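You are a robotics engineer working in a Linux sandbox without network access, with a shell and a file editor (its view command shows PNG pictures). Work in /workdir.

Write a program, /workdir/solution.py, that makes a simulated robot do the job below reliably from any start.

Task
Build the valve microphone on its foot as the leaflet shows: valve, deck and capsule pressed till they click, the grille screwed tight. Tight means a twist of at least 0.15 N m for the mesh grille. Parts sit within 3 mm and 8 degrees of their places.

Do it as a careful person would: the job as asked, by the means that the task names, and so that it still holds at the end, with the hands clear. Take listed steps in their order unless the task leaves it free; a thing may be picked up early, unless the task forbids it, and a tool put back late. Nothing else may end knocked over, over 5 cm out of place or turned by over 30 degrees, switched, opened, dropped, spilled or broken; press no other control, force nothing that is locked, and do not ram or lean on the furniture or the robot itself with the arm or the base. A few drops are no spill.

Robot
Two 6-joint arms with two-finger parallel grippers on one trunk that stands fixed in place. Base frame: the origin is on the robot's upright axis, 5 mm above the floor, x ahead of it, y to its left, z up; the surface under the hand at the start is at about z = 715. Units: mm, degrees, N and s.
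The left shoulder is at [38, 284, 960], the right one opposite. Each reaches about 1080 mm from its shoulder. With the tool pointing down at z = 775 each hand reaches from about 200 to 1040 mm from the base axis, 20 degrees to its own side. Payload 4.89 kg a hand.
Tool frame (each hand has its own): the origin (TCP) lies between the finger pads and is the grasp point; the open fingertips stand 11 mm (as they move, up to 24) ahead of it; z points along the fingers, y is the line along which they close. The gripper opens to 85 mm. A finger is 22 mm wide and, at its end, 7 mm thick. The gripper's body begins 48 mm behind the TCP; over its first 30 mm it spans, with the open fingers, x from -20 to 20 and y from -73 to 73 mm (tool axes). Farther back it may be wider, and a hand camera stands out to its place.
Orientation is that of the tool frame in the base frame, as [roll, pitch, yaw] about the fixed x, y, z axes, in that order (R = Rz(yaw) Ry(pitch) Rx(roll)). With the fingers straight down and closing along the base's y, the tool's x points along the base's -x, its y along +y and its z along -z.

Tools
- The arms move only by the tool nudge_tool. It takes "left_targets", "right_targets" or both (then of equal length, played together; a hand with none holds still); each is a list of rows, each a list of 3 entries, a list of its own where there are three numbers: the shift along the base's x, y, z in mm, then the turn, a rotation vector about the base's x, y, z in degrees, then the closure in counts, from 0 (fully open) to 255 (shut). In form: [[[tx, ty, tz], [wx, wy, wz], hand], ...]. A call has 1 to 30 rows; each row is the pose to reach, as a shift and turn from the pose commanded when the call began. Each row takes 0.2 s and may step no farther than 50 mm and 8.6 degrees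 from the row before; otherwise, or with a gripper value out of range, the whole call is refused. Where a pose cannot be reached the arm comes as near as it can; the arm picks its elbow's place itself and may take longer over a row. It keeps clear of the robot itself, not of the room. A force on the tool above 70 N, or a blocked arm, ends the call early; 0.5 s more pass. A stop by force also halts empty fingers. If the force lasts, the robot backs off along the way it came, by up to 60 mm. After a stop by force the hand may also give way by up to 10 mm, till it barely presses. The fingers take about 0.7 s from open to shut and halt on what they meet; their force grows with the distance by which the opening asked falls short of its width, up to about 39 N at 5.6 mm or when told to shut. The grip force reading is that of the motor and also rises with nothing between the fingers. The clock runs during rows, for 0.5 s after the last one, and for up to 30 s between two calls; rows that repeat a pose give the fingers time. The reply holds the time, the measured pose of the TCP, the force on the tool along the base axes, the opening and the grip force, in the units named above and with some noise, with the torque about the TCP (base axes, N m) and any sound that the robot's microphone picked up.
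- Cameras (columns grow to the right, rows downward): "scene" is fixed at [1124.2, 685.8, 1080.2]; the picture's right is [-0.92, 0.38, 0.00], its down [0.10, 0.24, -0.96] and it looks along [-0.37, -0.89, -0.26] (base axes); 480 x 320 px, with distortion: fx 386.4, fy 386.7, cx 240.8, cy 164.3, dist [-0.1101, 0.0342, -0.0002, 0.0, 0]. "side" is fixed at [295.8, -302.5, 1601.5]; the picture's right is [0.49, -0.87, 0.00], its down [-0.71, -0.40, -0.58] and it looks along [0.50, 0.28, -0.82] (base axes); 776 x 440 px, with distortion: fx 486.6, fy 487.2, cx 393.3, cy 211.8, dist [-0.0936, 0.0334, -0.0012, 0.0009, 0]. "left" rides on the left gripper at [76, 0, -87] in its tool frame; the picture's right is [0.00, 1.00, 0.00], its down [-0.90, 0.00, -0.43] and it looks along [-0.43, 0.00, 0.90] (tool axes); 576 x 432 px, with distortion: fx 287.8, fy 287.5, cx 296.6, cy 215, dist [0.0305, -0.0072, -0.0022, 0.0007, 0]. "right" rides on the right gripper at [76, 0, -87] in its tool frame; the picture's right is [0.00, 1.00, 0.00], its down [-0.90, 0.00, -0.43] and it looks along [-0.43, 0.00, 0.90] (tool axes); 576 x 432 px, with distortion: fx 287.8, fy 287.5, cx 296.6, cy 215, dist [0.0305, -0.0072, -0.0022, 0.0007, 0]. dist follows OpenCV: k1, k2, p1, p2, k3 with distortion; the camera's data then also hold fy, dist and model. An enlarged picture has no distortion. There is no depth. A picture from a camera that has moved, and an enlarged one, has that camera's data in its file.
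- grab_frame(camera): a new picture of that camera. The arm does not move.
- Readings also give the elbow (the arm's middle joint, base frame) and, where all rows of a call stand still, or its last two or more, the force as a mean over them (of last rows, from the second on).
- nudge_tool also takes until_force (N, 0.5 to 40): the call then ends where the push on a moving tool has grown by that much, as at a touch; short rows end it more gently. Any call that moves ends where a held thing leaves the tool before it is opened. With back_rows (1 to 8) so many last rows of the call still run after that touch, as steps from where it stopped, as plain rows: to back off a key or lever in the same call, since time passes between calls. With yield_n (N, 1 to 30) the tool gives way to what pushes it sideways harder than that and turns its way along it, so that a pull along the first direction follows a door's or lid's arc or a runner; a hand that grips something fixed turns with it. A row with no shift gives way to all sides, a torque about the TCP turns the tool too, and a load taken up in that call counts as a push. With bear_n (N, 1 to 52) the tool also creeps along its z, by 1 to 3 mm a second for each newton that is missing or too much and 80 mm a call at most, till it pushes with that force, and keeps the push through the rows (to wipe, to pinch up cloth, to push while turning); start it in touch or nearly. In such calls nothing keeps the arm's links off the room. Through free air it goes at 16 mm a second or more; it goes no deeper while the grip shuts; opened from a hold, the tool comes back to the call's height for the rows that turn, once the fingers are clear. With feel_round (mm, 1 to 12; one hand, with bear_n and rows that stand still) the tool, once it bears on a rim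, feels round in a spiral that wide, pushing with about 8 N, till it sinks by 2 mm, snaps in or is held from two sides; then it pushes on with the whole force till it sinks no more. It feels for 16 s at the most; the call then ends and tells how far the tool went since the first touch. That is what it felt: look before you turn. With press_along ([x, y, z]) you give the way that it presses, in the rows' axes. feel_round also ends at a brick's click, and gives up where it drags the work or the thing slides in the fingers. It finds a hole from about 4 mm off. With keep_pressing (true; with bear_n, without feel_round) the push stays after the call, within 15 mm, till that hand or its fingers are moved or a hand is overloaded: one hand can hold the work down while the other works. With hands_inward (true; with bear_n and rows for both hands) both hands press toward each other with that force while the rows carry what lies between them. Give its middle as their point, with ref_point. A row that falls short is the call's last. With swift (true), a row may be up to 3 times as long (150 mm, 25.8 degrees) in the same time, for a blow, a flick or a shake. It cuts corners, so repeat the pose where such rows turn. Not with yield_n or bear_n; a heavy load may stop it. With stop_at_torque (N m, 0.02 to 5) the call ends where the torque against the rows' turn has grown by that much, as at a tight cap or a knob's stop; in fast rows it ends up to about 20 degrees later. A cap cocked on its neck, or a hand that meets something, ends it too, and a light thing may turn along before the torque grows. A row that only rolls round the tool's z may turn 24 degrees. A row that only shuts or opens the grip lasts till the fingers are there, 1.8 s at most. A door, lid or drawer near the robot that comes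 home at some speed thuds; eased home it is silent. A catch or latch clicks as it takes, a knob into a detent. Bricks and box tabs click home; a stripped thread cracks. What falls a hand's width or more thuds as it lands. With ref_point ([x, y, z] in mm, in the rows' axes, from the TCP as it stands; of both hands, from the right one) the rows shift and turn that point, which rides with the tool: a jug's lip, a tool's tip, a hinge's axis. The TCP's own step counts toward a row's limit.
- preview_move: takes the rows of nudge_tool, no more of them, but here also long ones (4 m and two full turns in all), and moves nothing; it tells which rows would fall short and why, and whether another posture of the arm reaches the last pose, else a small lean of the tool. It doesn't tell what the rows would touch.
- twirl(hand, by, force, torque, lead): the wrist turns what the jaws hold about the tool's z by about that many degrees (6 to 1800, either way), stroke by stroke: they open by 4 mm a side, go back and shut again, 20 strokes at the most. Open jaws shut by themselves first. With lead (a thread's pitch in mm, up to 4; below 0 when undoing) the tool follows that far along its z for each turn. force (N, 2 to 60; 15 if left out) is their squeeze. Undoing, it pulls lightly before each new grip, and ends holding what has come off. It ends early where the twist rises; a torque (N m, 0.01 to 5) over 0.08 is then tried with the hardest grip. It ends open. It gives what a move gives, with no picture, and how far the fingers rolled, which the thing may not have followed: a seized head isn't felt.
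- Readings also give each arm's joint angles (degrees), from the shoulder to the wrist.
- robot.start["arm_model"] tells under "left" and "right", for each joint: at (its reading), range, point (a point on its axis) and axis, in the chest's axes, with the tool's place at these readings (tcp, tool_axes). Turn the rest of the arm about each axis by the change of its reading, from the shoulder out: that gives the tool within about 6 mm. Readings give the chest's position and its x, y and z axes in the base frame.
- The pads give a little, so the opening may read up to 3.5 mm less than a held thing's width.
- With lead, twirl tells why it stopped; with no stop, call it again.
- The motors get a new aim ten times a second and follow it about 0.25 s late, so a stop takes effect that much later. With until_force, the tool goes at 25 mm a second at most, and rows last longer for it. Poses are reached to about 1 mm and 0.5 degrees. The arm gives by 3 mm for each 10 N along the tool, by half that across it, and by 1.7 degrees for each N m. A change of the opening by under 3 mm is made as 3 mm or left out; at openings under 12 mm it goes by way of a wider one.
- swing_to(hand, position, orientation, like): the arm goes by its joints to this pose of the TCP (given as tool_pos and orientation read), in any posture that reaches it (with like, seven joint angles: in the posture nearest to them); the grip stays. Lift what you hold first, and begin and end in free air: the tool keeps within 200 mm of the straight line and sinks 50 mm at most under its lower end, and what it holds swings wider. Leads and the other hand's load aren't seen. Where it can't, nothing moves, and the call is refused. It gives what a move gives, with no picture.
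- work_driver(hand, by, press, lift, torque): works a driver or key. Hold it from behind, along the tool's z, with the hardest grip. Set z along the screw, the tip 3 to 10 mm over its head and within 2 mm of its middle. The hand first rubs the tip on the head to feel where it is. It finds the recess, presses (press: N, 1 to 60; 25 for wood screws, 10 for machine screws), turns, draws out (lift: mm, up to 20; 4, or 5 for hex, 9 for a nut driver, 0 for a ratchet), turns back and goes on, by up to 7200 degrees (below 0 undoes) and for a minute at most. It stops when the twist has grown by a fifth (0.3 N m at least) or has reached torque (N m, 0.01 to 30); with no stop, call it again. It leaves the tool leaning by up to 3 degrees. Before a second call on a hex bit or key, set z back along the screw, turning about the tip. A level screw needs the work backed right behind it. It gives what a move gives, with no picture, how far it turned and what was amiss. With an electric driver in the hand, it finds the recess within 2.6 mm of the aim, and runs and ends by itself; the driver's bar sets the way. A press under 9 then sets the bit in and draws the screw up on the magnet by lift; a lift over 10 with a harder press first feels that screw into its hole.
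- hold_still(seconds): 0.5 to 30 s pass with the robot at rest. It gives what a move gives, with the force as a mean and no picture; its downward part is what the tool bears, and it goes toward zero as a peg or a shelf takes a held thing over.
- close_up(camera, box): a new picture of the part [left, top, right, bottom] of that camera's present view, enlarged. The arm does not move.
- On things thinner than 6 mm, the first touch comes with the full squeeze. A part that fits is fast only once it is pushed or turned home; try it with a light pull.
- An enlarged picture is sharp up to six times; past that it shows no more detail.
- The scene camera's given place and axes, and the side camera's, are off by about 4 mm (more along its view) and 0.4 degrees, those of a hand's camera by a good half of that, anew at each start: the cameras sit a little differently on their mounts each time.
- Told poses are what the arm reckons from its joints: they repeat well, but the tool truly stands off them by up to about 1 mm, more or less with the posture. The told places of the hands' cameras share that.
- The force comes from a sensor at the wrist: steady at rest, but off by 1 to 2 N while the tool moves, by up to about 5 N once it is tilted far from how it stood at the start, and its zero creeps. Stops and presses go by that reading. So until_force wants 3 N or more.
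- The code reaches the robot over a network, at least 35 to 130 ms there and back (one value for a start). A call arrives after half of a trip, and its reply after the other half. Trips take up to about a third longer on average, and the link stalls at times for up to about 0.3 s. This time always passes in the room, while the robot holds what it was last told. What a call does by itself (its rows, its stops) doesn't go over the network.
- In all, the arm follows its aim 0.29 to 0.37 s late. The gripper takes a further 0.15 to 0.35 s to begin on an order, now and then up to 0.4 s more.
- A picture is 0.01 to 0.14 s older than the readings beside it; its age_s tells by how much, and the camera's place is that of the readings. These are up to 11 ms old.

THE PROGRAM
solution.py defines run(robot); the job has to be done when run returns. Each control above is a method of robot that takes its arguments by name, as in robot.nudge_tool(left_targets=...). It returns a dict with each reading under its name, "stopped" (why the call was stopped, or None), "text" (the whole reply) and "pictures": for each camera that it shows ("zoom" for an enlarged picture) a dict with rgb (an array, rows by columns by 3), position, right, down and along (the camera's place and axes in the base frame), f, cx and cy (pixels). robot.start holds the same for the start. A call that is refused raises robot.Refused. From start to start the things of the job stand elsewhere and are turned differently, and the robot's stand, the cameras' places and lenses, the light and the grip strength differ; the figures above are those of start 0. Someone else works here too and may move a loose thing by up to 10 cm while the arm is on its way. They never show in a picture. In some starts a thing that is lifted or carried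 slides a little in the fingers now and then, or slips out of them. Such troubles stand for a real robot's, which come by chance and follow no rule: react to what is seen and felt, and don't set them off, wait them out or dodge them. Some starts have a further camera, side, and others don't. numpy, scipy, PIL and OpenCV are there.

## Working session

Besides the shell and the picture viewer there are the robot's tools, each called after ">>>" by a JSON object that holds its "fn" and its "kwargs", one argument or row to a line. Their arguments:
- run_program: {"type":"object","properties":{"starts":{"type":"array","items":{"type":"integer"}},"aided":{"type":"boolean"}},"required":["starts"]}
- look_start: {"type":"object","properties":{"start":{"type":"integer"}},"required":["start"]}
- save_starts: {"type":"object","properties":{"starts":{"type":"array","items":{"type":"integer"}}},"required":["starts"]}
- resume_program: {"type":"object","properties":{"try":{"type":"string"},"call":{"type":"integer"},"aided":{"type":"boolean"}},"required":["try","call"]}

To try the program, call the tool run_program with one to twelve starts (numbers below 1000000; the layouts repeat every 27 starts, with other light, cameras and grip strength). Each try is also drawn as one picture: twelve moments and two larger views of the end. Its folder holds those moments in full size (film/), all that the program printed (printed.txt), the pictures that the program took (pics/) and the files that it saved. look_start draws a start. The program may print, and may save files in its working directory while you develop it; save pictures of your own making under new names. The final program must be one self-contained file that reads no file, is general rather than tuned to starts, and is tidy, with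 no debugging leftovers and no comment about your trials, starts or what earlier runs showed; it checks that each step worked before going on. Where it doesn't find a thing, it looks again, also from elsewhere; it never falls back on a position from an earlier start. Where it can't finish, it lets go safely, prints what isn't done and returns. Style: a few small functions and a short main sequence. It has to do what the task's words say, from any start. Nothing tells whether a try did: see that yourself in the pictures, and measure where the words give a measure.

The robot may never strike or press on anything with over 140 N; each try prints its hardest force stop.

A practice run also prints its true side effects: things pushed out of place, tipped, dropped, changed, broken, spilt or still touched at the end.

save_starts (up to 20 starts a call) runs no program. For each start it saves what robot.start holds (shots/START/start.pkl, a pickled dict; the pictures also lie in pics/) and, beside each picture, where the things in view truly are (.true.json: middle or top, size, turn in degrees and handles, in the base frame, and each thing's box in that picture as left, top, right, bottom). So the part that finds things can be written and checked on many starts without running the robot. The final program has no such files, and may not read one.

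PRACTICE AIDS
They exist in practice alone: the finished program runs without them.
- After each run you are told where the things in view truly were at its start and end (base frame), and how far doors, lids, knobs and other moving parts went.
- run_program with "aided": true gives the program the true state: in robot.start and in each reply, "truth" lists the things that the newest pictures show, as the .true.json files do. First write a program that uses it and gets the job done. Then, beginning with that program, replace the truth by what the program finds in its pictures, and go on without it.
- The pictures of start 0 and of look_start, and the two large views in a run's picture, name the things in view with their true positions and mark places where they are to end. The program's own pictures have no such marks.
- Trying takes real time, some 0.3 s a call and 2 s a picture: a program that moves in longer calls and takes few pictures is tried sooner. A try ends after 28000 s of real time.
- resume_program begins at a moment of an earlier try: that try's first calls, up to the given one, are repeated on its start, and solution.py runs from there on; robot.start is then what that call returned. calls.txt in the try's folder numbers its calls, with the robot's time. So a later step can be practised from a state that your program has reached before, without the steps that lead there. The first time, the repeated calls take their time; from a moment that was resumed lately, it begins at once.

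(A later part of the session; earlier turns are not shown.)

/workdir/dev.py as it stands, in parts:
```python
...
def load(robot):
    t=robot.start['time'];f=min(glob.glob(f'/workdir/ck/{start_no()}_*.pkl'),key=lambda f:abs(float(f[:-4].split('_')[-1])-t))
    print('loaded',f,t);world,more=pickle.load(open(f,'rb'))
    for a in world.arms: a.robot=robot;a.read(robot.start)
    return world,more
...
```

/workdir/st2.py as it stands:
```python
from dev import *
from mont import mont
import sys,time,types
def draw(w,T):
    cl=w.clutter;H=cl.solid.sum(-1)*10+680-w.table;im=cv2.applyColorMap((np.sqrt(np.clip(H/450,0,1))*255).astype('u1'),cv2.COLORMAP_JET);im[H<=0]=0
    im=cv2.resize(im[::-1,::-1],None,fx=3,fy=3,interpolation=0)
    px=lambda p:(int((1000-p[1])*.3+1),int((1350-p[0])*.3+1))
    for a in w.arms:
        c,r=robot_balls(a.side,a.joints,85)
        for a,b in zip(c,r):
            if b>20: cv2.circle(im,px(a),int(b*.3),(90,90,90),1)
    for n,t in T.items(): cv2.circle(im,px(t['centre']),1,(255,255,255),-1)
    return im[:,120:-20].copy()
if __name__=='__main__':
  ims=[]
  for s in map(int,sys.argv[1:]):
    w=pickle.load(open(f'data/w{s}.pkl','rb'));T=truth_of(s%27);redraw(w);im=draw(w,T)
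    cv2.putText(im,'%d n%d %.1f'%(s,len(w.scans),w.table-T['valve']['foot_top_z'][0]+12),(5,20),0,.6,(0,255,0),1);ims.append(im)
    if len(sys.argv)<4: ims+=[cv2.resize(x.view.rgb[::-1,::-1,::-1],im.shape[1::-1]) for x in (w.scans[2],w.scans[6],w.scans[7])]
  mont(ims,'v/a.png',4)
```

```bash
cd /workdir && cat src/p4_stereo.py src/p5_plan.py src/p7_survey.py
```

```text
# ---------------------------------------------------------------- depth from three pictures

def texture(view):
    """The picture's fine detail, evened out in contrast."""
    grey = view.tone.mean(2)
    detail = grey - cv2.GaussianBlur(grey, (0, 0), 3)
    return detail / np.sqrt(cv2.GaussianBlur(detail ** 2, (0, 0), 3) + 0.03 ** 2)


def stereo(views):
    """The depth at every second pixel of the first view, where the two others bear it out; else 0."""
    first, nearness = views[0], np.arange(0, 1 / 170, 5e-5)
    own, *others = (texture(view) for view in views)

    def mean(picture):
        return cv2.blur(picture, (11, 11))[::2, ::2]

    def likeness(view, other, near):
        relative = inv(view.pose) @ first.pose
        warp = view.matrix @ (relative[:3, :3] + near * np.outer(relative[:3, 3], UP)) @ inv(first.matrix)
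        moved = cv2.warpPerspective(other, warp, first.size.tolist(), flags=cv2.INTER_LINEAR | cv2.WARP_INVERSE_MAP)
        return mean(moved * own) / np.sqrt(mean(moved ** 2) + 0.02)
    scores = np.array([np.minimum(*(likeness(view, other, near) for view, other in zip(views[1:], others)))
                       for near in nearness]) / np.sqrt(mean(own ** 2) + 0.02)
    best = np.clip(scores.argmax(0), 1, len(nearness) - 2)
    before, peak, after = (np.take_along_axis(scores, best[None] + k, 0)[0] for k in (-1, 0, 1))
    rival = np.where(abs(np.arange(len(nearness))[:, None, None] - best) > 4, scores, 0).max(0)
    sure = (peak > 0.6) & (peak > rival + 0.15) & (best > 8) & (peak >= before) & (peak >= after)
    sure = cv2.filterSpeckles((best * sure).astype(np.int16), 0, 30, 1)[0] > 0
    exact = best + np.clip(0.5 * (before - after) / np.minimum(before - 2 * peak + after, -1e-6), -0.5, 0.5)
    return sure / (nearness[1] * exact)


class Scan:
    """The points in the room that three nearby views show, without those on the arms."""

    def __init__(self, views, arms):
        self.view, self.depth = views[0], stereo(views)
        v, u = np.nonzero(self.depth)
        rays = np.c_[2 * u, 2 * v, np.ones(len(u))] @ inv(self.view.matrix).T
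        points, eye = apply(self.view.pose, rays * self.depth[v, u, None]), self.view.pose[:3, 3]
        centres, radii = (np.concatenate(both) for both in zip(*(robot_balls(a.side, a.joints, 85) for a in arms)))
        large = (norm(centres - eye, axis=1) > 200) & (radii > 10)
        free = ~behind(eye, apply(self.view.pose, rays * 2000), centres[large], radii[large] + 25)
        self.depth[v, u] *= free
        self.points = points[free & ((points > (220, -1000, 600)) & (points < (1350, 1000, 1500))).all(1)]

    def votes(self, points):
        """1 for points that this scan saw too, -1 for those that it looked through."""
        seen = apply(inv(self.view.pose), points)
        pixels = self.view.pixels(seen)
        shown = self.view.shows(pixels) & (seen[:, 2] > 0)
        u, v = (pixels * shown[:, None] / 2).astype(int).T
        depth, tolerance = self.depth[v, u] * shown, 10 + 0.03 * seen[:, 2]
        return (depth > 0) * (1 * (abs(depth - seen[:, 2]) < tolerance) - (depth > seen[:, 2] + 2 * tolerance))


def cloud(scans):
    points = np.vstack([scan.points for scan in scans])
    return points[sum(scan.votes(points) for scan in scans) > 0]


def table_height(points):
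    near = points[(points[:, 0] < 950) & (abs(points[:, 2] - 720) < 50), 2]
    counts, levels = np.histogram(near, np.arange(670, 771))
    counts = ndimage.gaussian_filter1d(counts * 1.0, 1.5)
    peaks = (counts == ndimage.maximum_filter1d(counts, 7)) & (counts > 0.4 * counts.max())
    return levels[peaks.argmax()] + 0.5


class Clutter:
    """All that stands on the bench, as solid columns. One whose top was not seen is taken to go on upward."""
    CELL, CORNER, SHAPE = 10, np.array([200, -1000, 680]), (116, 201, 83)

    def __init__(self, points, table, scans):
        counts = np.zeros(self.SHAPE, 'f4')
        np.add.at(counts, self.cells(points[points[:, 2] > table + 28]), 1)
        solid = (counts > 0) & (ndimage.uniform_filter(counts, 3) * 27 > 11.5)
        groups = ndimage.label(ndimage.maximum_filter(solid, (3, 3, 9)))[0]
        levels = self.CORNER[2] + self.CELL * np.arange(self.SHAPE[2])
        tops = (levels * (solid & np.isin(groups, groups[..., levels < table + 100]))).max(-1)
        high = np.argwhere(tops > table + 110)
        feet = np.c_[self.CORNER[:2] + self.CELL * high, tops[tuple(high.T)]]
        above = (feet[:, None] + UP * np.arange(20, 200, 10)[:, None]).reshape(-1, 3)
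        seen_through = sum(scan.votes(above) < 0 for scan in scans).reshape(-1, 18).sum(1) > 2
        tops[tuple(high[~seen_through].T)] = levels[-1]
        self.towers = self.CORNER[:2] + self.CELL * np.argwhere(tops > table + 300)
        self.solid, self.margin = levels <= tops[..., None], 0
        self.field = ndimage.distance_transform_edt(~self.solid, self.CELL).astype('f4')

    def cells(self, points):
        cells = np.clip(((points - self.CORNER) / self.CELL + 0.5).astype(int), 0, np.array(self.SHAPE) - 1)
        return tuple(np.moveaxis(cells, -1, 0))

    def distance(self, points):
        return self.field[self.cells(points)] + np.maximum(self.CORNER[0] - points[..., 0], 0) - self.margin


# ---------------------------------------------------------------- keeping clear

ARM_RADII = (62, 58, 56, 46, 46, 46, 45)


def robot_balls(side, joints, width, load=None):
    """Centres and radii of the balls that make up an arm, with the points of a load in its tool frame."""
    poses, points = chain(side, joints)
    hand = hand_balls(round(width))
    if load is not None:
        hand = np.vstack([hand, np.c_[load, np.zeros(len(load))]])
    centres, radii = [apply(poses, hand[:, :3])], [hand[:, 3]]
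    for k, n in enumerate((2, 10, 4, 11, 4, 3, 4)):
        share = np.linspace(0, 1, n)[:, None]
        centres.append(points[..., k, None, :] * (1 - share) + points[..., k + 1, None, :] * share)
        radii.append(np.full(n, ARM_RADII[k]))
    return np.concatenate(centres, -2), np.concatenate(radii)


class World:
    """What is known of the bench: its height, the board, the parts and whatever else stands there."""

    def __init__(self, arms):
        self.arms, self.parts, self.scans = arms, {}, []
        self.table, self.board, self.clutter = 850, None, None

    def floor(self, points):
        """Distance from the table top and the board."""
        height = points[..., 2] - self.table
        if self.board is None:
            return height
        pose, half = self.board
        beyond = norm(np.maximum(abs(apply(inv(pose), points)[..., :2]) - half, 0), axis=-1)
        above = points[..., 2] - pose[2, 3]
        return np.minimum(height, np.where(above > 0, np.hypot(beyond, above), np.where(beyond > 0, beyond, above)))

    def clearance(self, arm, joints, width, load=None, ignore=()):
        """The least distance from the arm at these joint angles to anything else."""
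        reachable = ~np.isnan(joints).any(-1)
        centres, radii = robot_balls(arm.side, joints[reachable], width, load)
        distance = self.floor(centres)
        if self.clutter:
            distance = np.minimum(distance, self.clutter.distance(centres))
        for part in self.parts.values():
            if part.pose is not None and part not in ignore:
                near = norm(centres - part.middle, axis=-1) < part.reach + radii + 30
                distance[near] = np.minimum(distance[near], part.distance(centres[near]))
        for other in self.arms:
            if other is not arm:
                large = radii > 20
                theirs, sizes = robot_balls(other.side, other.joints, 85)
                gaps = norm(centres[:, large, None] - theirs[sizes > 10], axis=-1) - sizes[sizes > 10] - 50
                distance[:, large] = np.minimum(distance[:, large], gaps.min(-1))
        result = np.full(reachable.shape, -99.0)
        result[reachable] = (distance - radii).min(-1)
        return result


def joint_line(start, goal):
    return np.linspace(start, goal, int(abs(goal - start) @ (1, 1, 0.7, 0.4, 0.4, 0.2) / 2) + 2)


def route(world, arm, goal, load=None, ignore=()):
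    """Joint angles along a clear way to the goal pose."""
    start, end = arm.joints, joints_for(arm.side, goal, leeway=4)
    if np.isnan(end).any():
        raise NoWay('a pose is out of reach')
    margins = world.clearance(arm, np.array([start, end]), arm.width, load, ignore) - 1

    def clear(way):
        travelled = np.linspace(0, len(way) * 4, len(way))
        wanted = np.minimum(20, np.minimum(margins[0] + travelled / 3, margins[1] + travelled[::-1] / 3))
        return (world.clearance(arm, way, arm.width, load, ignore) > wanted).all()
    random = np.random.default_rng(0)
    for k in range(200):
        rise = min(40 * k, 200)
        detours = [shift(*random.normal(size=3) * (k > 5) * min(3 * k, 120)) @ shift(z=rise) @ pose
                   for pose in (arm.pose, goal)]
        corners = [start, *(q for q in joints_for(arm.side, np.array(detours)) if k and not np.isnan(q).any()), end]
        way = np.vstack([joint_line(a, b) for a, b in zip(corners, corners[1:])])
        if clear(way):
            return way
    raise NoWay('no clear way for the %s arm' % arm.name)


def travel(world, arm, goal, load=None, ignore=()):
    """Take the tool to the goal through free air; if it meets something, go back and allow more room."""
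    way = route(world, arm, goal, load, ignore)
    fine = chain(arm.side, np.vstack([np.linspace(a, b, 4)[1:] for a, b in zip(way, way[1:])]))[0]
    rows = [arm.pose]
    for pose, following in zip(fine, fine[1:]):
        move, rotation = difference(rows[-1], following)
        if norm(move) > 42 or norm(rotation) > 8:
            rows.append(pose)
    reply = arm.follow(rows[1:] + [goal])
    if reply['stopped']:
        raise Trouble(reply['stopped'])


def visit(world, arm, poses):
    """Go to each of the poses to which there is a way."""
    for pose in poses:
        with contextlib.suppress(NoWay):
            travel(world, arm, pose)
            yield pose


def viewpoints(world, arm, point, distances, count, pitches=(-12, 0, 12), leans=(0, 12, 24, 36), room=35):
    """Tool poses from which the hand's camera sees the point, from sides that differ as much as they can."""
    sideways = unit(np.cross(point - arm_base(arm.side), UP))
    axes = (np.array([turn(*sideways * lean) for lean in leans])[:, None, None]
            @ np.array([turn(z=yaw) for yaw in range(-135, 136, 15)])[:, None]
            @ np.array([turn(y=-pitch) @ DOWN for pitch in pitches])).reshape(-1, 4, 4)
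    sight = arm.eye[:3, :3] @ unit(np.array([0, -0.2, 1]))
    poses = np.vstack([shift(*point) @ axes @ shift(*-arm.eye[:3, 3] - d * sight) for d in distances])
    ways = poses[:, :3, :3] @ sight
    usable = (ways[:, 2] < -0.8) | (min(pitches) > 45)
    usable[usable] = world.clearance(arm, joints_for(arm.side, poses[usable]), arm.width) > room
    poses, ways, chosen = poses[usable], ways[usable], []
    marks = np.c_[ways, 0.25 * poses[:, :3, 0]]
    gaps = 1 - norm(ways - ways.sum(0) / max(len(ways), 1), axis=1)
    for _ in range(min(count, len(poses))):
        distance = norm(marks - marks[gaps.argmax()], axis=1)
        chosen.append(poses[gaps.argmax()])
        gaps = distance if len(chosen) == 1 else np.minimum(gaps, distance)
    return chosen


# ---------------------------------------------------------------- grasps

# For each part: the radius that the pads hold, and the heights on it down to which they may reach.
HOLDS = {'can': (10.54, (9.5, 14.8)), 'card': (11.8, (4.2,)), 'valve': (8.93, (18,)), 'deck': (19.75, (2.5,)),
         'capsule': (14.95, (8.6,)), 'ring': (24.2, (1.4,)), 'tube': (24, (55, 30)), 'grille': (24.28, (14,)),
         'foam': (29.47, (14,))}


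def grasp(part, low, bearing, tilt):
    """The tool's pose in the part's frame, with the pads' lowest point at height low."""
    tip = fingertip(2 * HOLDS[part.name][0] * part.size)
    corner = 7.5 * np.clip(tilt / 30, -1, 1)
    depth = 3.5 + 6 * np.clip((abs(tilt) - 50) / 40, 0, 1)
    return shift(z=low * part.size + 3.5) @ turn(z=bearing) @ DOWN @ turn(y=-tilt) @ shift(-corner, 0, depth - tip)


# ---------------------------------------------------------------- the survey

def scan(world, arm, spread=50):
    """Measure what the hand's camera sees, by two small moves toward the other arm and upward."""
    start, views = arm.pose, [arm.look()]
    across = start[:3, 1] * np.sign(start[:3, 1] @ (-0.5, -arm.side, 0))
    for move in (across, across / 2 - 0.9 * (start @ arm.eye)[:3, 1]):
        arm.go(shift(*move * spread) @ start)
        views.append(arm.look())
    world.scans.append(Scan(views, world.arms))
    arm.go(start)


def redraw(world):
    """Map what the scans show besides the known parts."""
    points = cloud(world.scans)
    if world.board is None:
        world.table = table_height(points)
    for part in world.parts.values():
        if part.pose is not None:
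            points = points[part.distance(points) > 30]
    world.clutter = Clutter(points, world.table, world.scans)


def map_bench(world):
    """Look round with the wrists alone; then let the arm with more room look at what towers over the bench."""
    for arm in world.arms:
        home = arm.joints
        looks = [(*home[:3], home[1] + home[2] + raised, 90 + inward, -rolled)
                 for raised, inward, rolled in ((0, 0, 0), (22, 10, 20), (45, 42, 35))]
        for _ in visit(world, arm, chain(arm.side, np.array(looks))[0]):
            scan(world, arm)
        travel(world, arm, chain(arm.side, home)[0])
    redraw(world)
    towers = world.clutter.towers
    if len(towers):
        gaps = np.array([norm(towers - chain(arm.side, arm.joints)[1][4, :2], axis=1) for arm in world.arms])
        arm, tower = world.arms[gaps.min(1).argmax()], towers[gaps.min(0).argmin()]
        for _ in visit(world, arm, viewpoints(world, arm, np.r_[tower, 1200], (480, 560, 640), 2, (70, 85), (0,), 90)):
            scan(world, arm, 65)
        redraw(world)


def park(world, arm, away_from):
    """Draw the arm back to where it has room and is out of the way."""
    poses = np.array([frame((x, arm.side * y, z)) @ DOWN for x in (280, 340, 400, 480) for y in range(50, 451, 50)
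                      for z in (1100, 1200)])
    merit = (4 * np.minimum(world.clearance(arm, joints_for(arm.side, poses), 85), 150)
             + norm(poses[:, :3, 3] - away_from, axis=1) - 0.2 * norm(poses[:, :3, 3] - arm.pose[:3, 3], axis=1))
    travel(world, arm, poses[merit.argmax()])
```

```bash
cd /workdir && cat dev.py sc1.py mk.py ex1.py ex3.py
```

```text
import os,re,pickle,glob,json,numpy as np,cv2
import mic
from mic import *
np.set_printoptions(suppress=True,linewidth=200,precision=2)
def start_no(): return int(re.search(r'start(\d+)',os.getcwd()).group(1))
def short(n): return {'windscreen':'foam'}.get(n.split()[-1],n.split()[-1])
def truth_of(s):
    th={}
    for f in glob.glob(f'/workdir/shots/{s}/pics/*.true.json'):
        for t in json.load(open(f))['things']: th[short(t['name'])]=t
    f=f'/workdir/runs/008_start{s}/out.pkl'
    if os.path.exists(f):
        for k,t in pickle.load(open(f,'rb'))[0].items(): th.setdefault(short(k),t)
    if s in(7,15): th['foot']['centre']=list(th['foot']['centre']);th['foot']['size']=[{7:118,15:112}[s]]
    return th
N=[0]
def show(view,parts,tag,hiders=(),width=None):
    im=(np.sqrt(view.rgb[...,::-1]/255)*255).astype('u1').copy()
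    for p in parts:
        e=visible_edges(p,view,hiders,width)
        if len(e)==0: continue
        uv,n=view.trace(inv(view.pose)@p.pose,e)
        for q in uv: cv2.circle(im,tuple(np.round(q*16).astype(int).clip(-9999,99999).tolist()),10,(0,255,0),-1,cv2.LINE_AA,4)
    cv2.putText(im,tag,(3,14),0,.5,(0,255,255),1)
    os.makedirs('dbg',exist_ok=True);N[0]+=1;cv2.imwrite(f'dbg/{N[0]:03d}_{tag.split()[0]}.jpg',im)
def aim(arm,point,axes,distance):
    "tool pose with these axes whose camera looks at point"
    return frame(point-axes[:3,:3]@(arm.eye[:3,3]+distance*arm.eye[:3,2]),axes[:3,:3])
class Count:
    "robot proxy that knows the time of the last reply"
    def __init__(s,r): s.r=r;s.start=r.start;s.Refused=r.Refused;s.n=0
    def __getattr__(s,k):
        f=getattr(s.r,k)
        def g(**a): s.n+=1;return f(**a)
        return g
def save(robot,world,tag,*more):
    r=robot.hold_still(seconds=.5)
    for a in world.arms: a.robot=None
    os.makedirs('/workdir/ck',exist_ok=True)
    pickle.dump((world,more),open(f'/workdir/ck/{start_no()}_{r["time"]}.pkl','wb'))
    for a in world.arms: a.robot=robot
    print('CHECKPOINT',tag,'call',robot.n,'t',r['time'],flush=True)
def load(robot):
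    t=robot.start['time'];f=min(glob.glob(f'/workdir/ck/{start_no()}_*.pkl'),key=lambda f:abs(float(f[:-4].split('_')[-1])-t))
    print('loaded',f,t);world,more=pickle.load(open(f,'rb'))
    for a in world.arms: a.robot=robot;a.read(robot.start)
    return world,more
def _get(v):
    d={k:x for k,x in v.__dict__.items() if k in('rgb','matrix','tool','eye','f','centre','size')};d['rgb']=cv2.imencode('.png',v.rgb)[1];return d
def _set(v,d): v.__dict__.update(d);v.rgb=cv2.imdecode(d['rgb'],1)
View.__getstate__=_get;View.__setstate__=_set
def _cget(c): return {k:x for k,x in c.__dict__.items() if k!='field'}
def _cset(c,d): c.__dict__.update(d);c.field=ndimage.distance_transform_edt(~c.solid,c.CELL).astype('f4')
Clutter.__getstate__=_cget;Clutter.__setstate__=_cset
def _aget(a): return {k:x for k,x in a.__dict__.items() if k!='robot'}
Arm.__getstate__=_aget
def true_foot(T):
    v=T['valve'];return frame(v['centre'][:2]+[v['foot_top_z'][0]])@turn(z=v['yaw'])@shift(105)
from dev import *
def run(robot):
    n=start_no();T=truth_of(n%27);arms=[Arm(robot,h) for h in SIDES];world=World(arms)
    for arm in arms: calibrate_by_pads(arm)
    os.makedirs('/workdir/data',exist_ok=True)
    try: map_bench(world)
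    finally: pickle.dump(world,open(f'/workdir/data/w{n}.pkl','wb'))
    F=true_foot(T)
    for a in arms: park(world,a,F[:3,3])
    ns=[len(viewpoints(world,a,F[:3,3]+UP*60,[290],999)) for a in arms];print(len(world.scans),ns,[a.pose[:3,3].round() for a in arms])
    k=int(ns[1]>ns[0]);arm=arms[k];foot=[];mos=[]
    for p in viewpoints(world,arm,F[:3,3]+UP*60,[290],4):
        travel(world,arm,p);foot.append(arm.look(F[:3,3]+UP*65,90))
    for pt in ((F@shift(-120,25))[:3,3],(F@shift(170,25))[:3,3]):
        for p in viewpoints(world,arm,pt,[400],3):
            travel(world,arm,p);mos.append(arm.look_closely())
    pickle.dump(dict(k=k,foot=foot,mos=mos,joints=[a.joints for a in arms]),open(f'/workdir/data/m{n}.pkl','wb'))
import glob,sys
src=''.join(open(f).read() for f in sorted(glob.glob('/workdir/src/p*.py')))
open('/workdir/mic.py','w').write(src)
if 'final' in sys.argv: open('/workdir/solution.py','w').write(src)
print(src.count('\n'),'lines')
from dev import *
SEAT={'can':(49.33,57),'card':(71.9,134.1),'valve':(74.7,85.8),'deck':(129.1,134.1),'capsule':(139.4,146.8),'ring':(44.06,146.8),'tube':(53.86,146.8),'grille':(137.4,147),'foam':(147,182)}
def say(arm,r,tag):
    t=r['text'];extra=[l for l in t.split('\n') if not re.match(r'(time|left|right|chest|stopped)',l)]
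    print(f"   {tag}: t={r['time']} z={arm.pose[2,3]:.2f} F={arm.force} M={arm.torque} w={arm.width} {(r['stopped'] or '')[:75]} {extra}",flush=True)
def ok(r):
    if r['stopped']: raise Trouble(r['stopped'])
def plan(world,arm,part,seat,keyed):
    best=None;w=2*HOLDS[part.name][0]*part.size;B=np.arange(0,360,15)
    for low in HOLDS[part.name][1]:
      for tilt in (0,15,-15,30,-30,42,-45,-60,-75,-90):
        G=np.array([grasp(part,low,b,tilt) for b in B]);sc=[]
        for P,o,ways in((part.pose,14,(lambda T:T,lambda T:T@shift(z=-50),lambda T:shift(z=50)@T)),(seat,8,(lambda T:T,lambda T:T@shift(z=-30),lambda T:T@shift(z=-70),lambda T:shift(z=30)@T,lambda T:shift(z=100)@T))):
            q=joints_for(arm.side,np.array([f(P@G) for f in ways]))
            c=np.minimum(world.clearance(arm,q,w+o,ignore=[part]).min(0),world.clearance(arm,q[:1],w,ignore=[part])[0])
            sc.append(np.where(c>0.3,np.nan_to_num(abs(q[0,:,5]))/30-np.minimum(c,6),1e3))
        C=sc[0][:,None]+sc[1][None]+abs(tilt)/5
        if keyed: C=C+1e3*((B[:,None]-B[None])%180!=0)
        i,j=np.unravel_index(C.argmin(),C.shape)
        if best is None or C[i,j]<best[0]: best=C[i,j],G[i],B[j]-B[i],(low,tilt,B[i],B[j])
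    print(part.name,'plan',best[0],best[3])
    if best[0]>500: raise Trouble('no plan')
    return best[1],seat@turn(z=best[2]),w
def setup(robot,name='left'):
    T=truth_of(start_no());arms=[Arm(robot,h) for h in SIDES];world=World(arms);arm=[a for a in arms if a.name==name][0]
    print('pads',calibrate_by_pads(arm),difference(arm.told_eye,arm.eye))
    other=[a for a in arms if a is not arm][0];ok(other.move(frame([450,other.side*330,1080])@DOWN))
    f=T['foot'];foot=Part('foot',f['size'][0]/116,frame(f['centre'][:2]+[f['foot_top_z'][0]])@turn(z=f['yaw']))
    world.table=foot.pose[2,3]-12;world.parts['foot']=foot;views=[]
    for yaw in(-100,-30,30,100):
        ok(travel(world,arm,aim(arm,foot.middle,turn(z=yaw)@DOWN,290)));views.append(arm.look(foot.middle,85))
    print(locate(foot,views,[3,3,3,.1,.1,2,1e-3],slack=5))
    for k in range(2):
        foot,found=calibrate_on_foot(arm,foot,views)
        for v in views: v.pose=v.tool@arm.eye
        print('foot',found,foot.size,foot.pose[:3,3],difference(arm.told_eye,arm.eye))
    for v in views: show(v,[foot],'foot')
    world.parts['foot']=foot;world.table=foot.pose[2,3]-12;world.board=(foot.pose@shift(y=25),np.array([215,123]))
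    for n in SEAT:
        p=Part(n,foot.size);t=T[n];p.pose=frame(t['centre'])@turn(z=t['yaw'])@turn(x=t['tilt'])@shift(z=-p.height/2);world.parts[n]=p
    return world,arm,other
def pick(world,arm,part,seat):
    G,seat,w=plan(world,arm,part,seat,part.name in('card','deck'));views=[];spin=3 if part.name=='card' else .01
    arm.open_to(w+14)
    ready=part.pose@G@shift(z=-60)
    for a in (100,-100,70,-70,40,-40):
        side=frame(part.middle)@turn(z=a)@frame(-part.middle)@ready
        if world.clearance(arm,joints_for(arm.side,side[None]),arm.width)[0]>8: break
    else: side=aim(arm,part.middle,ready@turn(x=25),200)
    for T in(side,ready):
        ok(travel(world,arm,shift(z=5)@T));arm.ease(T);views.append(arm.look(part.middle,part.reach+8))
    p0=part.pose
    print('  pre',a,locate(part,views,[3,3,3,.3,.3,spin,1],slack=4,width=arm.width),difference(p0,part.pose),part.swell)
    for v in views: show(v,[part],part.name+'_pre',width=arm.width)
    ok(arm.move(part.pose@G@shift(z=-15)));ok(arm.move(part.pose@G,mm=2.5,until_force=6))
    arm.look();held=inv(arm.pose)@part.pose
    say(arm,arm.open_to(0 if part.name!='foam' else w-8),'grip')
    ok(arm.move(shift(z=50)@arm.pose));return held,seat,w
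def inhand(arm,part,held,tag):
    part.pose=arm.pose@held;v=arm.look(part.middle,part.reach+6);part.pose=arm.pose@held
    y,z=arm.pose[:3,1],part.pose[:3,2];axes=np.c_[np.cross(y,z),y,z];spin=3 if part.name=='card' else .01
    s=locate(part,[v],[1,.5,.3,.2,1,spin,.3],axes=Rotation.from_matrix(axes).as_matrix(),slack=2.5,width=arm.width);h=inv(arm.pose)@part.pose
    print('  inhand',s,difference(held,h),part.swell);show(v,[part],part.name+tag,width=arm.width);return h
def above(world,arm,part,held,seat,built):
    foot=world.parts['foot'];s=foot.size;rel=inv(foot.pose)@seat;z0=SEAT[part.name][0];top=max(p.pose[2,3]+p.height for p in built)-seat[2,3]
    ok(travel(world,arm,seat@shift(z=top+20)@inv(held),load=apply(held,part.rim),ignore=[part]))
    for k,dz in enumerate((top+12,(SEAT[part.name][1]-z0)*s+6)):
        ok(arm.ease(foot.pose@rel@shift(z=dz)@inv(held),until_force=5))
        held=inhand(arm,part,held,'_held')
        v=arm.look(foot.pose[:3,3]+UP*50,75);part.pose=arm.pose@held;p0=foot.pose
        print('  foot',locate(foot,[v],[1,1,.7,.05,.05,1,.1],slack=2,hiders=built+[part],width=arm.width),difference(p0,foot.pose))
        for p in built[1:]: p.pose=foot.pose@inv(p0)@p.pose
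        show(v,built+[part],part.name+'_foot',built+[part],arm.width)
    return held,foot.pose@rel
def run(robot):
    robot=Count(robot)
    if robot.start['time']>1:
        world,(arm,other,built,*state)=load(robot)
    else:
        world,arm,other=setup(robot);built=[world.parts['foot']];state=None
    foot=built[0];s=foot.size
    for n in list(SEAT)[len(built)-1:]:
        part=world.parts[n]
        if state: held,seat,w=state;state=None
        else:
            held,seat,w=pick(world,arm,part,foot.pose@shift(z=SEAT[n][0]*s))
            held=inhand(arm,part,held,'_lift')
            held,seat=above(world,arm,part,held,seat,built)
            if n in('valve','deck','capsule','ring','tube','grille','foam'): save(robot,world,n,arm,other,built,held,seat,w)
        def depth(): return ((arm.pose@held)[:3,3]-foot.pose[:3,3])[2]/s,((arm.pose@held)[:2,3]-foot.pose[:2,3])
        say(arm,arm.move(seat@shift(z=(SEAT[n][1]-SEAT[n][0])*s+3)@inv(held)),'hover')
        r=arm.move(seat@shift(z=-6)@inv(held),mm=2.5,until_force=4);say(arm,r,'touch %.2f %s'%depth())
        if n in('valve','deck','capsule'):
            for f in (8,16,24,32):
                r=arm.follow([arm.pose]*8,bear_n=f,press_along=[0,0,-1]);say(arm,r,'bear %.2f %s'%depth())
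                if 'snap' in r['text'] or r['stopped']: break
        if n=='grille':
            save(robot,world,'twirl',arm,other,built,held,seat,w)
            for k in range(3):
                r=arm.read(robot.twirl(hand=arm.name,by=720,force=25,torque=0.2,lead=1));say(arm,r,'twirl %.2f %s'%depth())
                if 'twist' in r['text']: break
            arm.closure=int((85-arm.width)*3)
        part.pose=seat
        say(arm,arm.open_to(w+8),'open');ok(arm.move(arm.pose@shift(z=-50)));ok(arm.move(shift(z=40)@arm.pose));built.append(part)
        v=arm.look(part.middle,part.reach+15);p0=part.pose
        print('  seated',locate(part,[v],[.3,.3,4,.3,.3,.01,.3],slack=4,hiders=built,width=arm.width),(inv(foot.pose)@part.pose)[:3,3]/s);show(v,[part],n+'_seated',built,arm.width)
        part.pose=seat
from ex1 import *
def run(robot):
    robot=Count(robot);world,(arm,other,built,held,seat,w)=load(robot)
    foot=built[0];s=foot.size;n=list(SEAT)[len(built)-1];part=world.parts[n]
    def depth(): return ((arm.pose@held)[:3,3]-foot.pose[:3,3])[2]/s,((arm.pose@held)[:2,3]-foot.pose[:2,3])
    def footyaw():
        v=arm.look(foot.pose[:3,3]+UP*50,75)
    total=0;print(arm.joints)
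    def roll(a,rate,**k):
        n=int(np.ceil(abs(a)/rate));return arm.follow([arm.pose@turn(z=a*i/n) for i in range(1,n+1)],**k)
    sg=None
    for k in range(6):
        q=arm.joints[5]
        if sg is None:
            r=roll(10,10);sg=np.sign(arm.joints[5]-q);q=arm.joints[5];total+=10;print('sg',sg)
        else:
            arm.open_to(w+8);roll(-(160+sg*q),23);arm.open_to(0);q=arm.joints[5]
        left=min(160-sg*q,1060-total)
        for j in range(4):
            q0=arm.joints[5];r=roll(left/4,23,bear_n=3,stop_at_torque=.08);total+=abs(arm.joints[5]-q0);say(arm,r,'run %d %.2f %s'%(total,*depth()))
            if r['stopped']: break
        if r['stopped'] or total>1050: break
    arm.open_to(w+8);roll(-(160+sg*arm.joints[5]),23);arm.open_to(0)
    save(robot,world,'tight',arm,other,built,held,seat,w)
    for k in range(50):
        q0=arm.joints[5];r=arm.follow([arm.pose@turn(z=a) for a in (2,4,6,6)],bear_n=15);total+=abs(arm.joints[5]-q0);say(arm,r,'slow %d %.2f %s'%(total,*depth()))
        if r['stopped'] or 'heard' in r['text'] or abs(arm.torque[2])>.9: break
```

```bash
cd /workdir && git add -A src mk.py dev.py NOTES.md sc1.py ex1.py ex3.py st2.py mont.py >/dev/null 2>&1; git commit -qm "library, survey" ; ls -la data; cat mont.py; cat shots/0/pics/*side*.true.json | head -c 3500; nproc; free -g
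```

```text
total 301928
drwxr-xr-x  2 agent agent     4096 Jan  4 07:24 .
drwxr-xr-x 11 agent agent     4096 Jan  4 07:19 ..
-rw-r--r--  1 agent agent 12709282 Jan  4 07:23 m0.pkl
-rw-r--r--  1 agent agent 11648318 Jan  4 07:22 m1.pkl
-rw-r--r--  1 agent agent 11210480 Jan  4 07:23 m10.pkl
-rw-r--r--  1 agent agent 10769824 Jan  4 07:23 m11.pkl
-rw-r--r--  1 agent agent 10261933 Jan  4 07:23 m16.pkl
-rw-r--r--  1 agent agent 11995273 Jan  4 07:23 m2.pkl
-rw-r--r--  1 agent agent  9705898 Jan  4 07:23 m3.pkl
-rw-r--r--  1 agent agent 12785588 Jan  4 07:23 m4.pkl
-rw-r--r--  1 agent agent 11343215 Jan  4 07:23 m5.pkl
-rw-r--r--  1 agent agent 11710195 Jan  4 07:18 m6.pkl
-rw-r--r--  1 agent agent 11205906 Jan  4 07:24 m8.pkl
-rw-r--r--  1 agent agent 12877152 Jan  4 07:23 m9.pkl
-rw-r--r--  1 agent agent 14385190 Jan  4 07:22 w0.pkl
-rw-r--r--  1 agent agent 14269912 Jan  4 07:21 w1.pkl
-rw-r--r--  1 agent agent 14161985 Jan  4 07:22 w10.pkl
-rw-r--r--  1 agent agent 14063943 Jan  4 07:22 w11.pkl
-rw-r--r--  1 agent agent 14201971 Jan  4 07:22 w16.pkl
-rw-r--r--  1 agent agent 14458078 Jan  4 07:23 w2.pkl
-rw-r--r--  1 agent agent 14433757 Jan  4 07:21 w3.pkl
-rw-r--r--  1 agent agent 14339286 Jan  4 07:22 w4.pkl
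-rw-r--r--  1 agent agent 13884128 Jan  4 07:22 w5.pkl
-rw-r--r--  1 agent agent 14309857 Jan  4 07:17 w6.pkl
-rw-r--r--  1 agent agent 14152043 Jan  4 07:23 w8.pkl
-rw-r--r--  1 agent agent 14243300 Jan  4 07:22 w9.pkl
import sys,cv2,numpy as np
def mont(files,out,cols=3,w=None,label=True):
    ims=[cv2.imread(f) if isinstance(f,str) else f for f in files]
    if w: ims=[cv2.resize(i,(w,int(i.shape[0]*w/i.shape[1])),interpolation=cv2.INTER_AREA if w<i.shape[1] else cv2.INTER_CUBIC) for i in ims]
    H=max(i.shape[0] for i in ims);W=max(i.shape[1] for i in ims)
    rows=(len(ims)+cols-1)//cols
    M=np.zeros((rows*H,cols*W,3),np.uint8)
    for k,i in enumerate(ims):
        r,c=divmod(k,cols);M[r*H:r*H+i.shape[0],c*W:c*W+i.shape[1]]=i
        if label and isinstance(files[k],str):
            t='/'.join(files[k].split('/')[-3:]).replace('pics/','').replace('.png','')
            cv2.putText(M,t,(c*W+3,r*H+14),0,0.45,(0,255,0),1)
    cv2.imwrite(out,M)
if __name__=='__main__':
    mont(sys.argv[4:],sys.argv[1],int(sys.argv[2]),int(sys.argv[3]) or None)
{"time_s": 0.0, "things": [{"name": "transformer can", "centre": [974.0, 111.0, 727.0], "size": [23.0, 23.0, 24.0], "yaw": -136.0, "tilt": 0, "foot_top_z": [715.0, 739.0], "box": [378, 145, 388, 159]}, {"name": "round circuit card", "centre": [714.0, 28.0, 723.0], "size": [43.0, 43.0, 15.0], "yaw": -38.0, "tilt": 0, "foot_top_z": [715.0, 730.0], "box": [345, 241, 366, 259]}, {"name": "trim ring", "centre": [582.0, -246.0, 721.0], "size": [52.0, 52.0, 11.0], "yaw": 54.0, "tilt": 0, "foot_top_z": [715.0, 726.0], "box": [430, 352, 459, 381]}, {"name": "body tube", "centre": [667.0, -282.0, 760.0], "size": [52.0, 52.0, 90.0], "yaw": 162.0, "tilt": 0, "foot_top_z": [715.0, 805.0], "box": [467, 305, 503, 351]}, {"name": "foam windscreen",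 "centre": [829.0, -211.0, 755.0], "size": [63.0, 63.0, 56.0], "yaw": -53.0, "tilt": 0, "foot_top_z": [727.0, 783.0], "box": [467, 230, 501, 268]}, {"name": "miniature valve", "centre": [884.0, 16.0, 751.0], "size": [19.0, 19.0, 48.0], "yaw": -134.0, "tilt": 0, "foot_top_z": [727.0, 775.0], "box": [395, 178, 404, 197]}, {"name": "capsule deck", "centre": [877.0, 109.0, 736.0], "size": [43.0, 43.0, 19.0], "yaw": 45.0, "tilt": 0, "foot_top_z": [727.0, 746.0], "box": [353, 167, 372, 187]}, {"name": "microphone capsule", "centre": [996.0, 10.0, 737.0], "size": [32.0, 32.0, 21.0], "yaw": 98.0, "tilt": 0, "foot_top_z": [727.0, 748.0], "box": [418, 151, 432, 165]}, {"name": "mesh grille", "centre": [641.0, -57.0, 747.0], "size": [52.0, 52.0, 54.0], "yaw": 158.0, "tilt": 14, "foot_top_z": [714.0, 781.0], "box": [356, 273, 388, 306]}, {"name": "coiled lead", "centre": [828.0, -610.0, 1125.0], "size": [165.0, 197.0, 25.0], "yaw": -44.0, "tilt": 90, "foot_top_z": [1027.0, 1224.0], "box": [762, 217, 801, 267]}, {"name": "yellow duster", "centre": [724.0, -417.0, 733.0], "corners": [[626.0, -439.0, 717.0], [715.0, -520.0, 716.0], [864.0, -372.0, 729.0], [790.0, -334.0, 730.0]], "top_z": 780.0, "own_corners": [[660.0, -485.0, 716.0], [721.0, -399.0, 716.0], [838.0, -393.0, 716.0], [715.0, -520.0, 716.0]], "lies_open": 0.3, "box": [524, 272, 613, 401]}, {"name": "microphone foot", "centre": [813.0, -59.0, 799.0], "size": [125.0, 125.0, 144.0], "yaw": -134.0, "tilt": 0, "foot_top_z": [727.0, 871.0], "box": [385, 182, 444, 255]}]}2
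               total        used        free      shared  buff/cache   available
Mem:               3           0           3           0           0           3
Swap:              0           0           0bash: git: command not found
```

```bash
cd /workdir && cat > vm.py <<'E'
import sys
from dev import *
n=int(sys.argv[1]);m=pickle.load(open(f'data/m{n}.pkl','rb'))
ims=[cv2.resize(v.rgb[...,::-1],None,fx=.5,fy=.5,interpolation=cv2.INTER_AREA) for v in m['mos']]
while len(ims)%2: ims.append(ims[0]*0)
cv2.imwrite('v/a.png',np.vstack([np.hstack(ims[i:i+2]) for i in range(0,len(ims),2)]))
E
python3 vm.py 6
```

```text
(no output)
```

View /workdir/v/a.png

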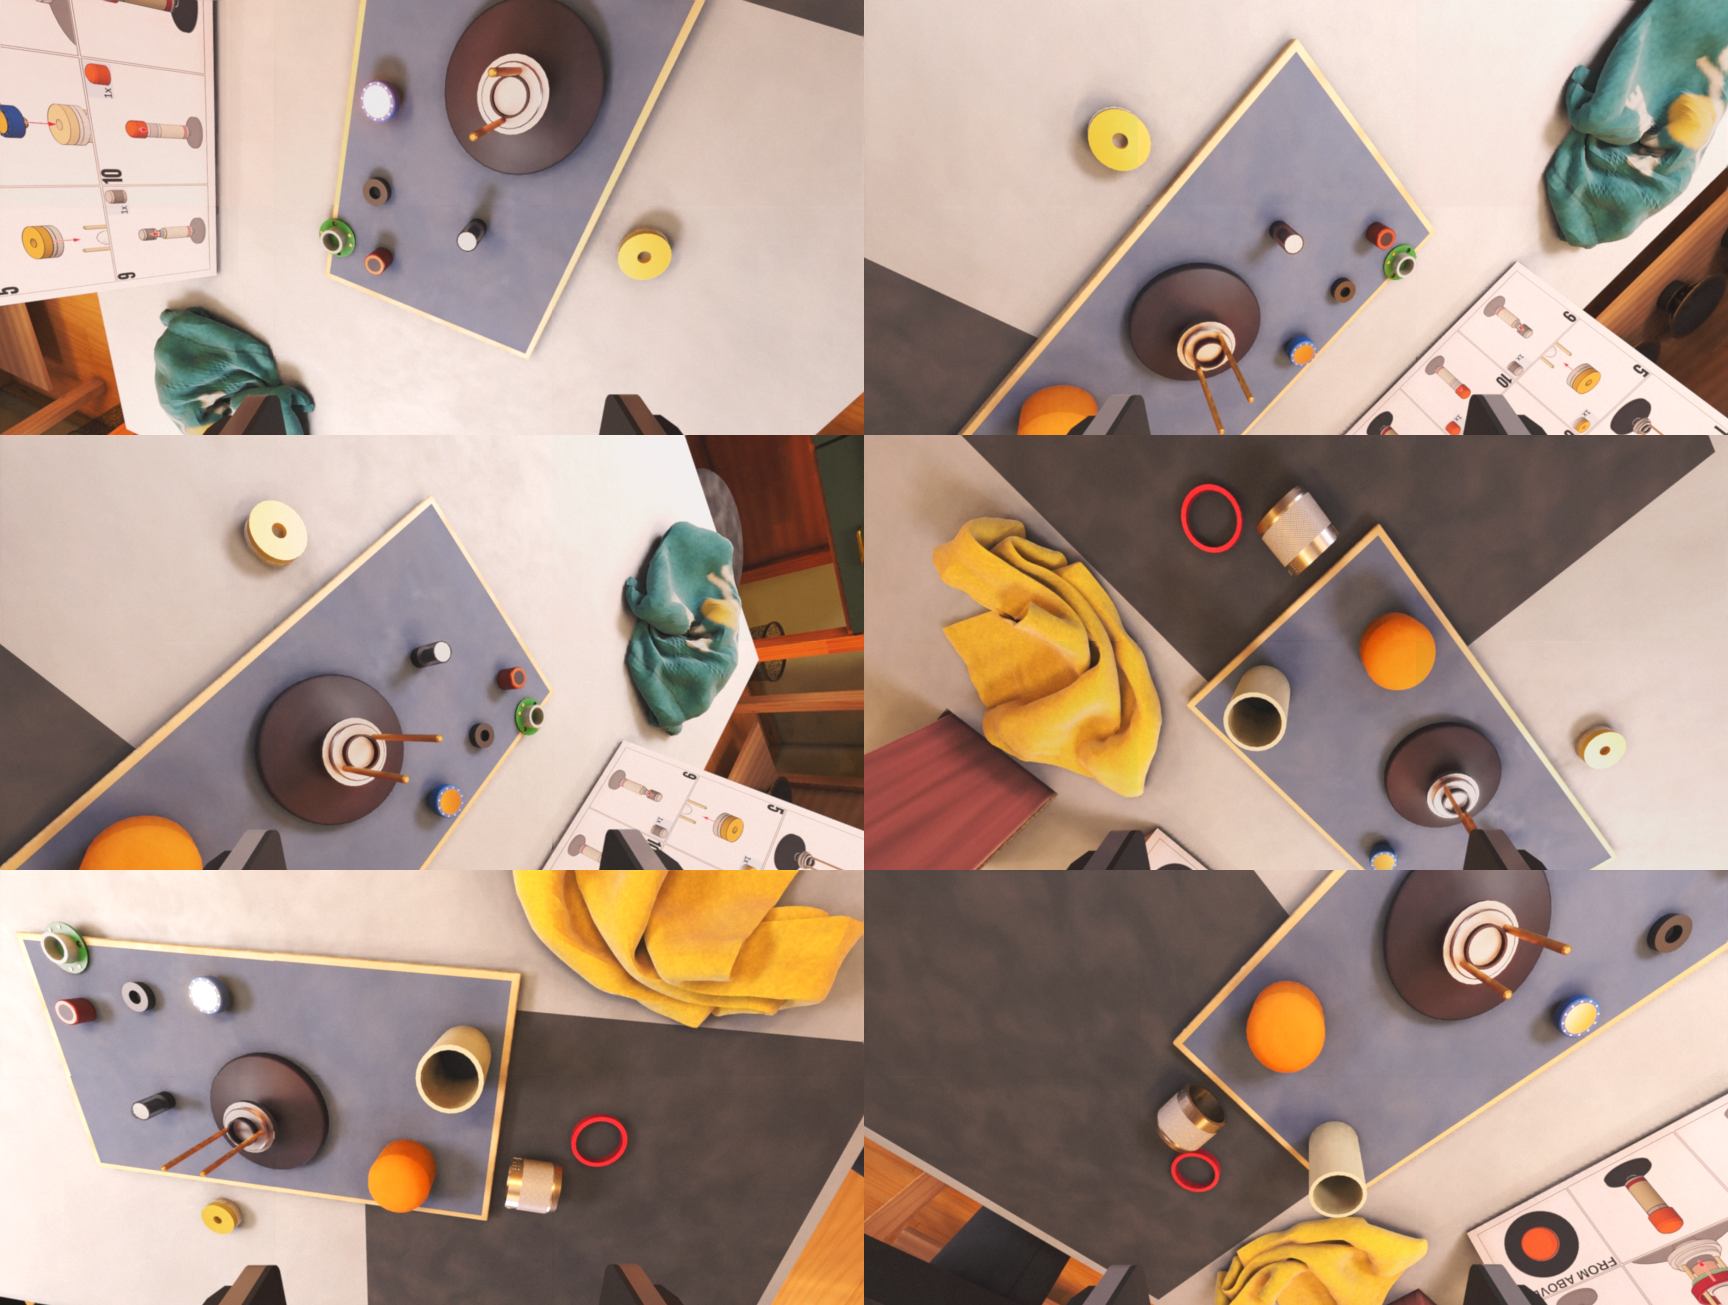

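```bash
cd /workdir && cat > vm2.py <<'E'
import sys
from dev import *
ims=[]
for n in sys.argv[1:]:
    m=pickle.load(open(f'data/m{n}.pkl','rb'))
    for k in (0,-1):
        im=cv2.resize(m['mos'][k].rgb[...,::-1],None,fx=.28,fy=.28,interpolation=cv2.INTER_AREA);cv2.putText(im,n+' n=%d'%len(m['mos']),(3,18),0,.6,(0,255,0),2);ims.append(im)
while len(ims)%4: ims.append(ims[0]*0)
cv2.imwrite('v/a.png',np.vstack([np.hstack(ims[i:i+4]) for i in range(0,len(ims),4)]))
E
python3 vm2.py 0 1 2 3 4 5 8 9 10 11 16
```

```text
(no output)
```

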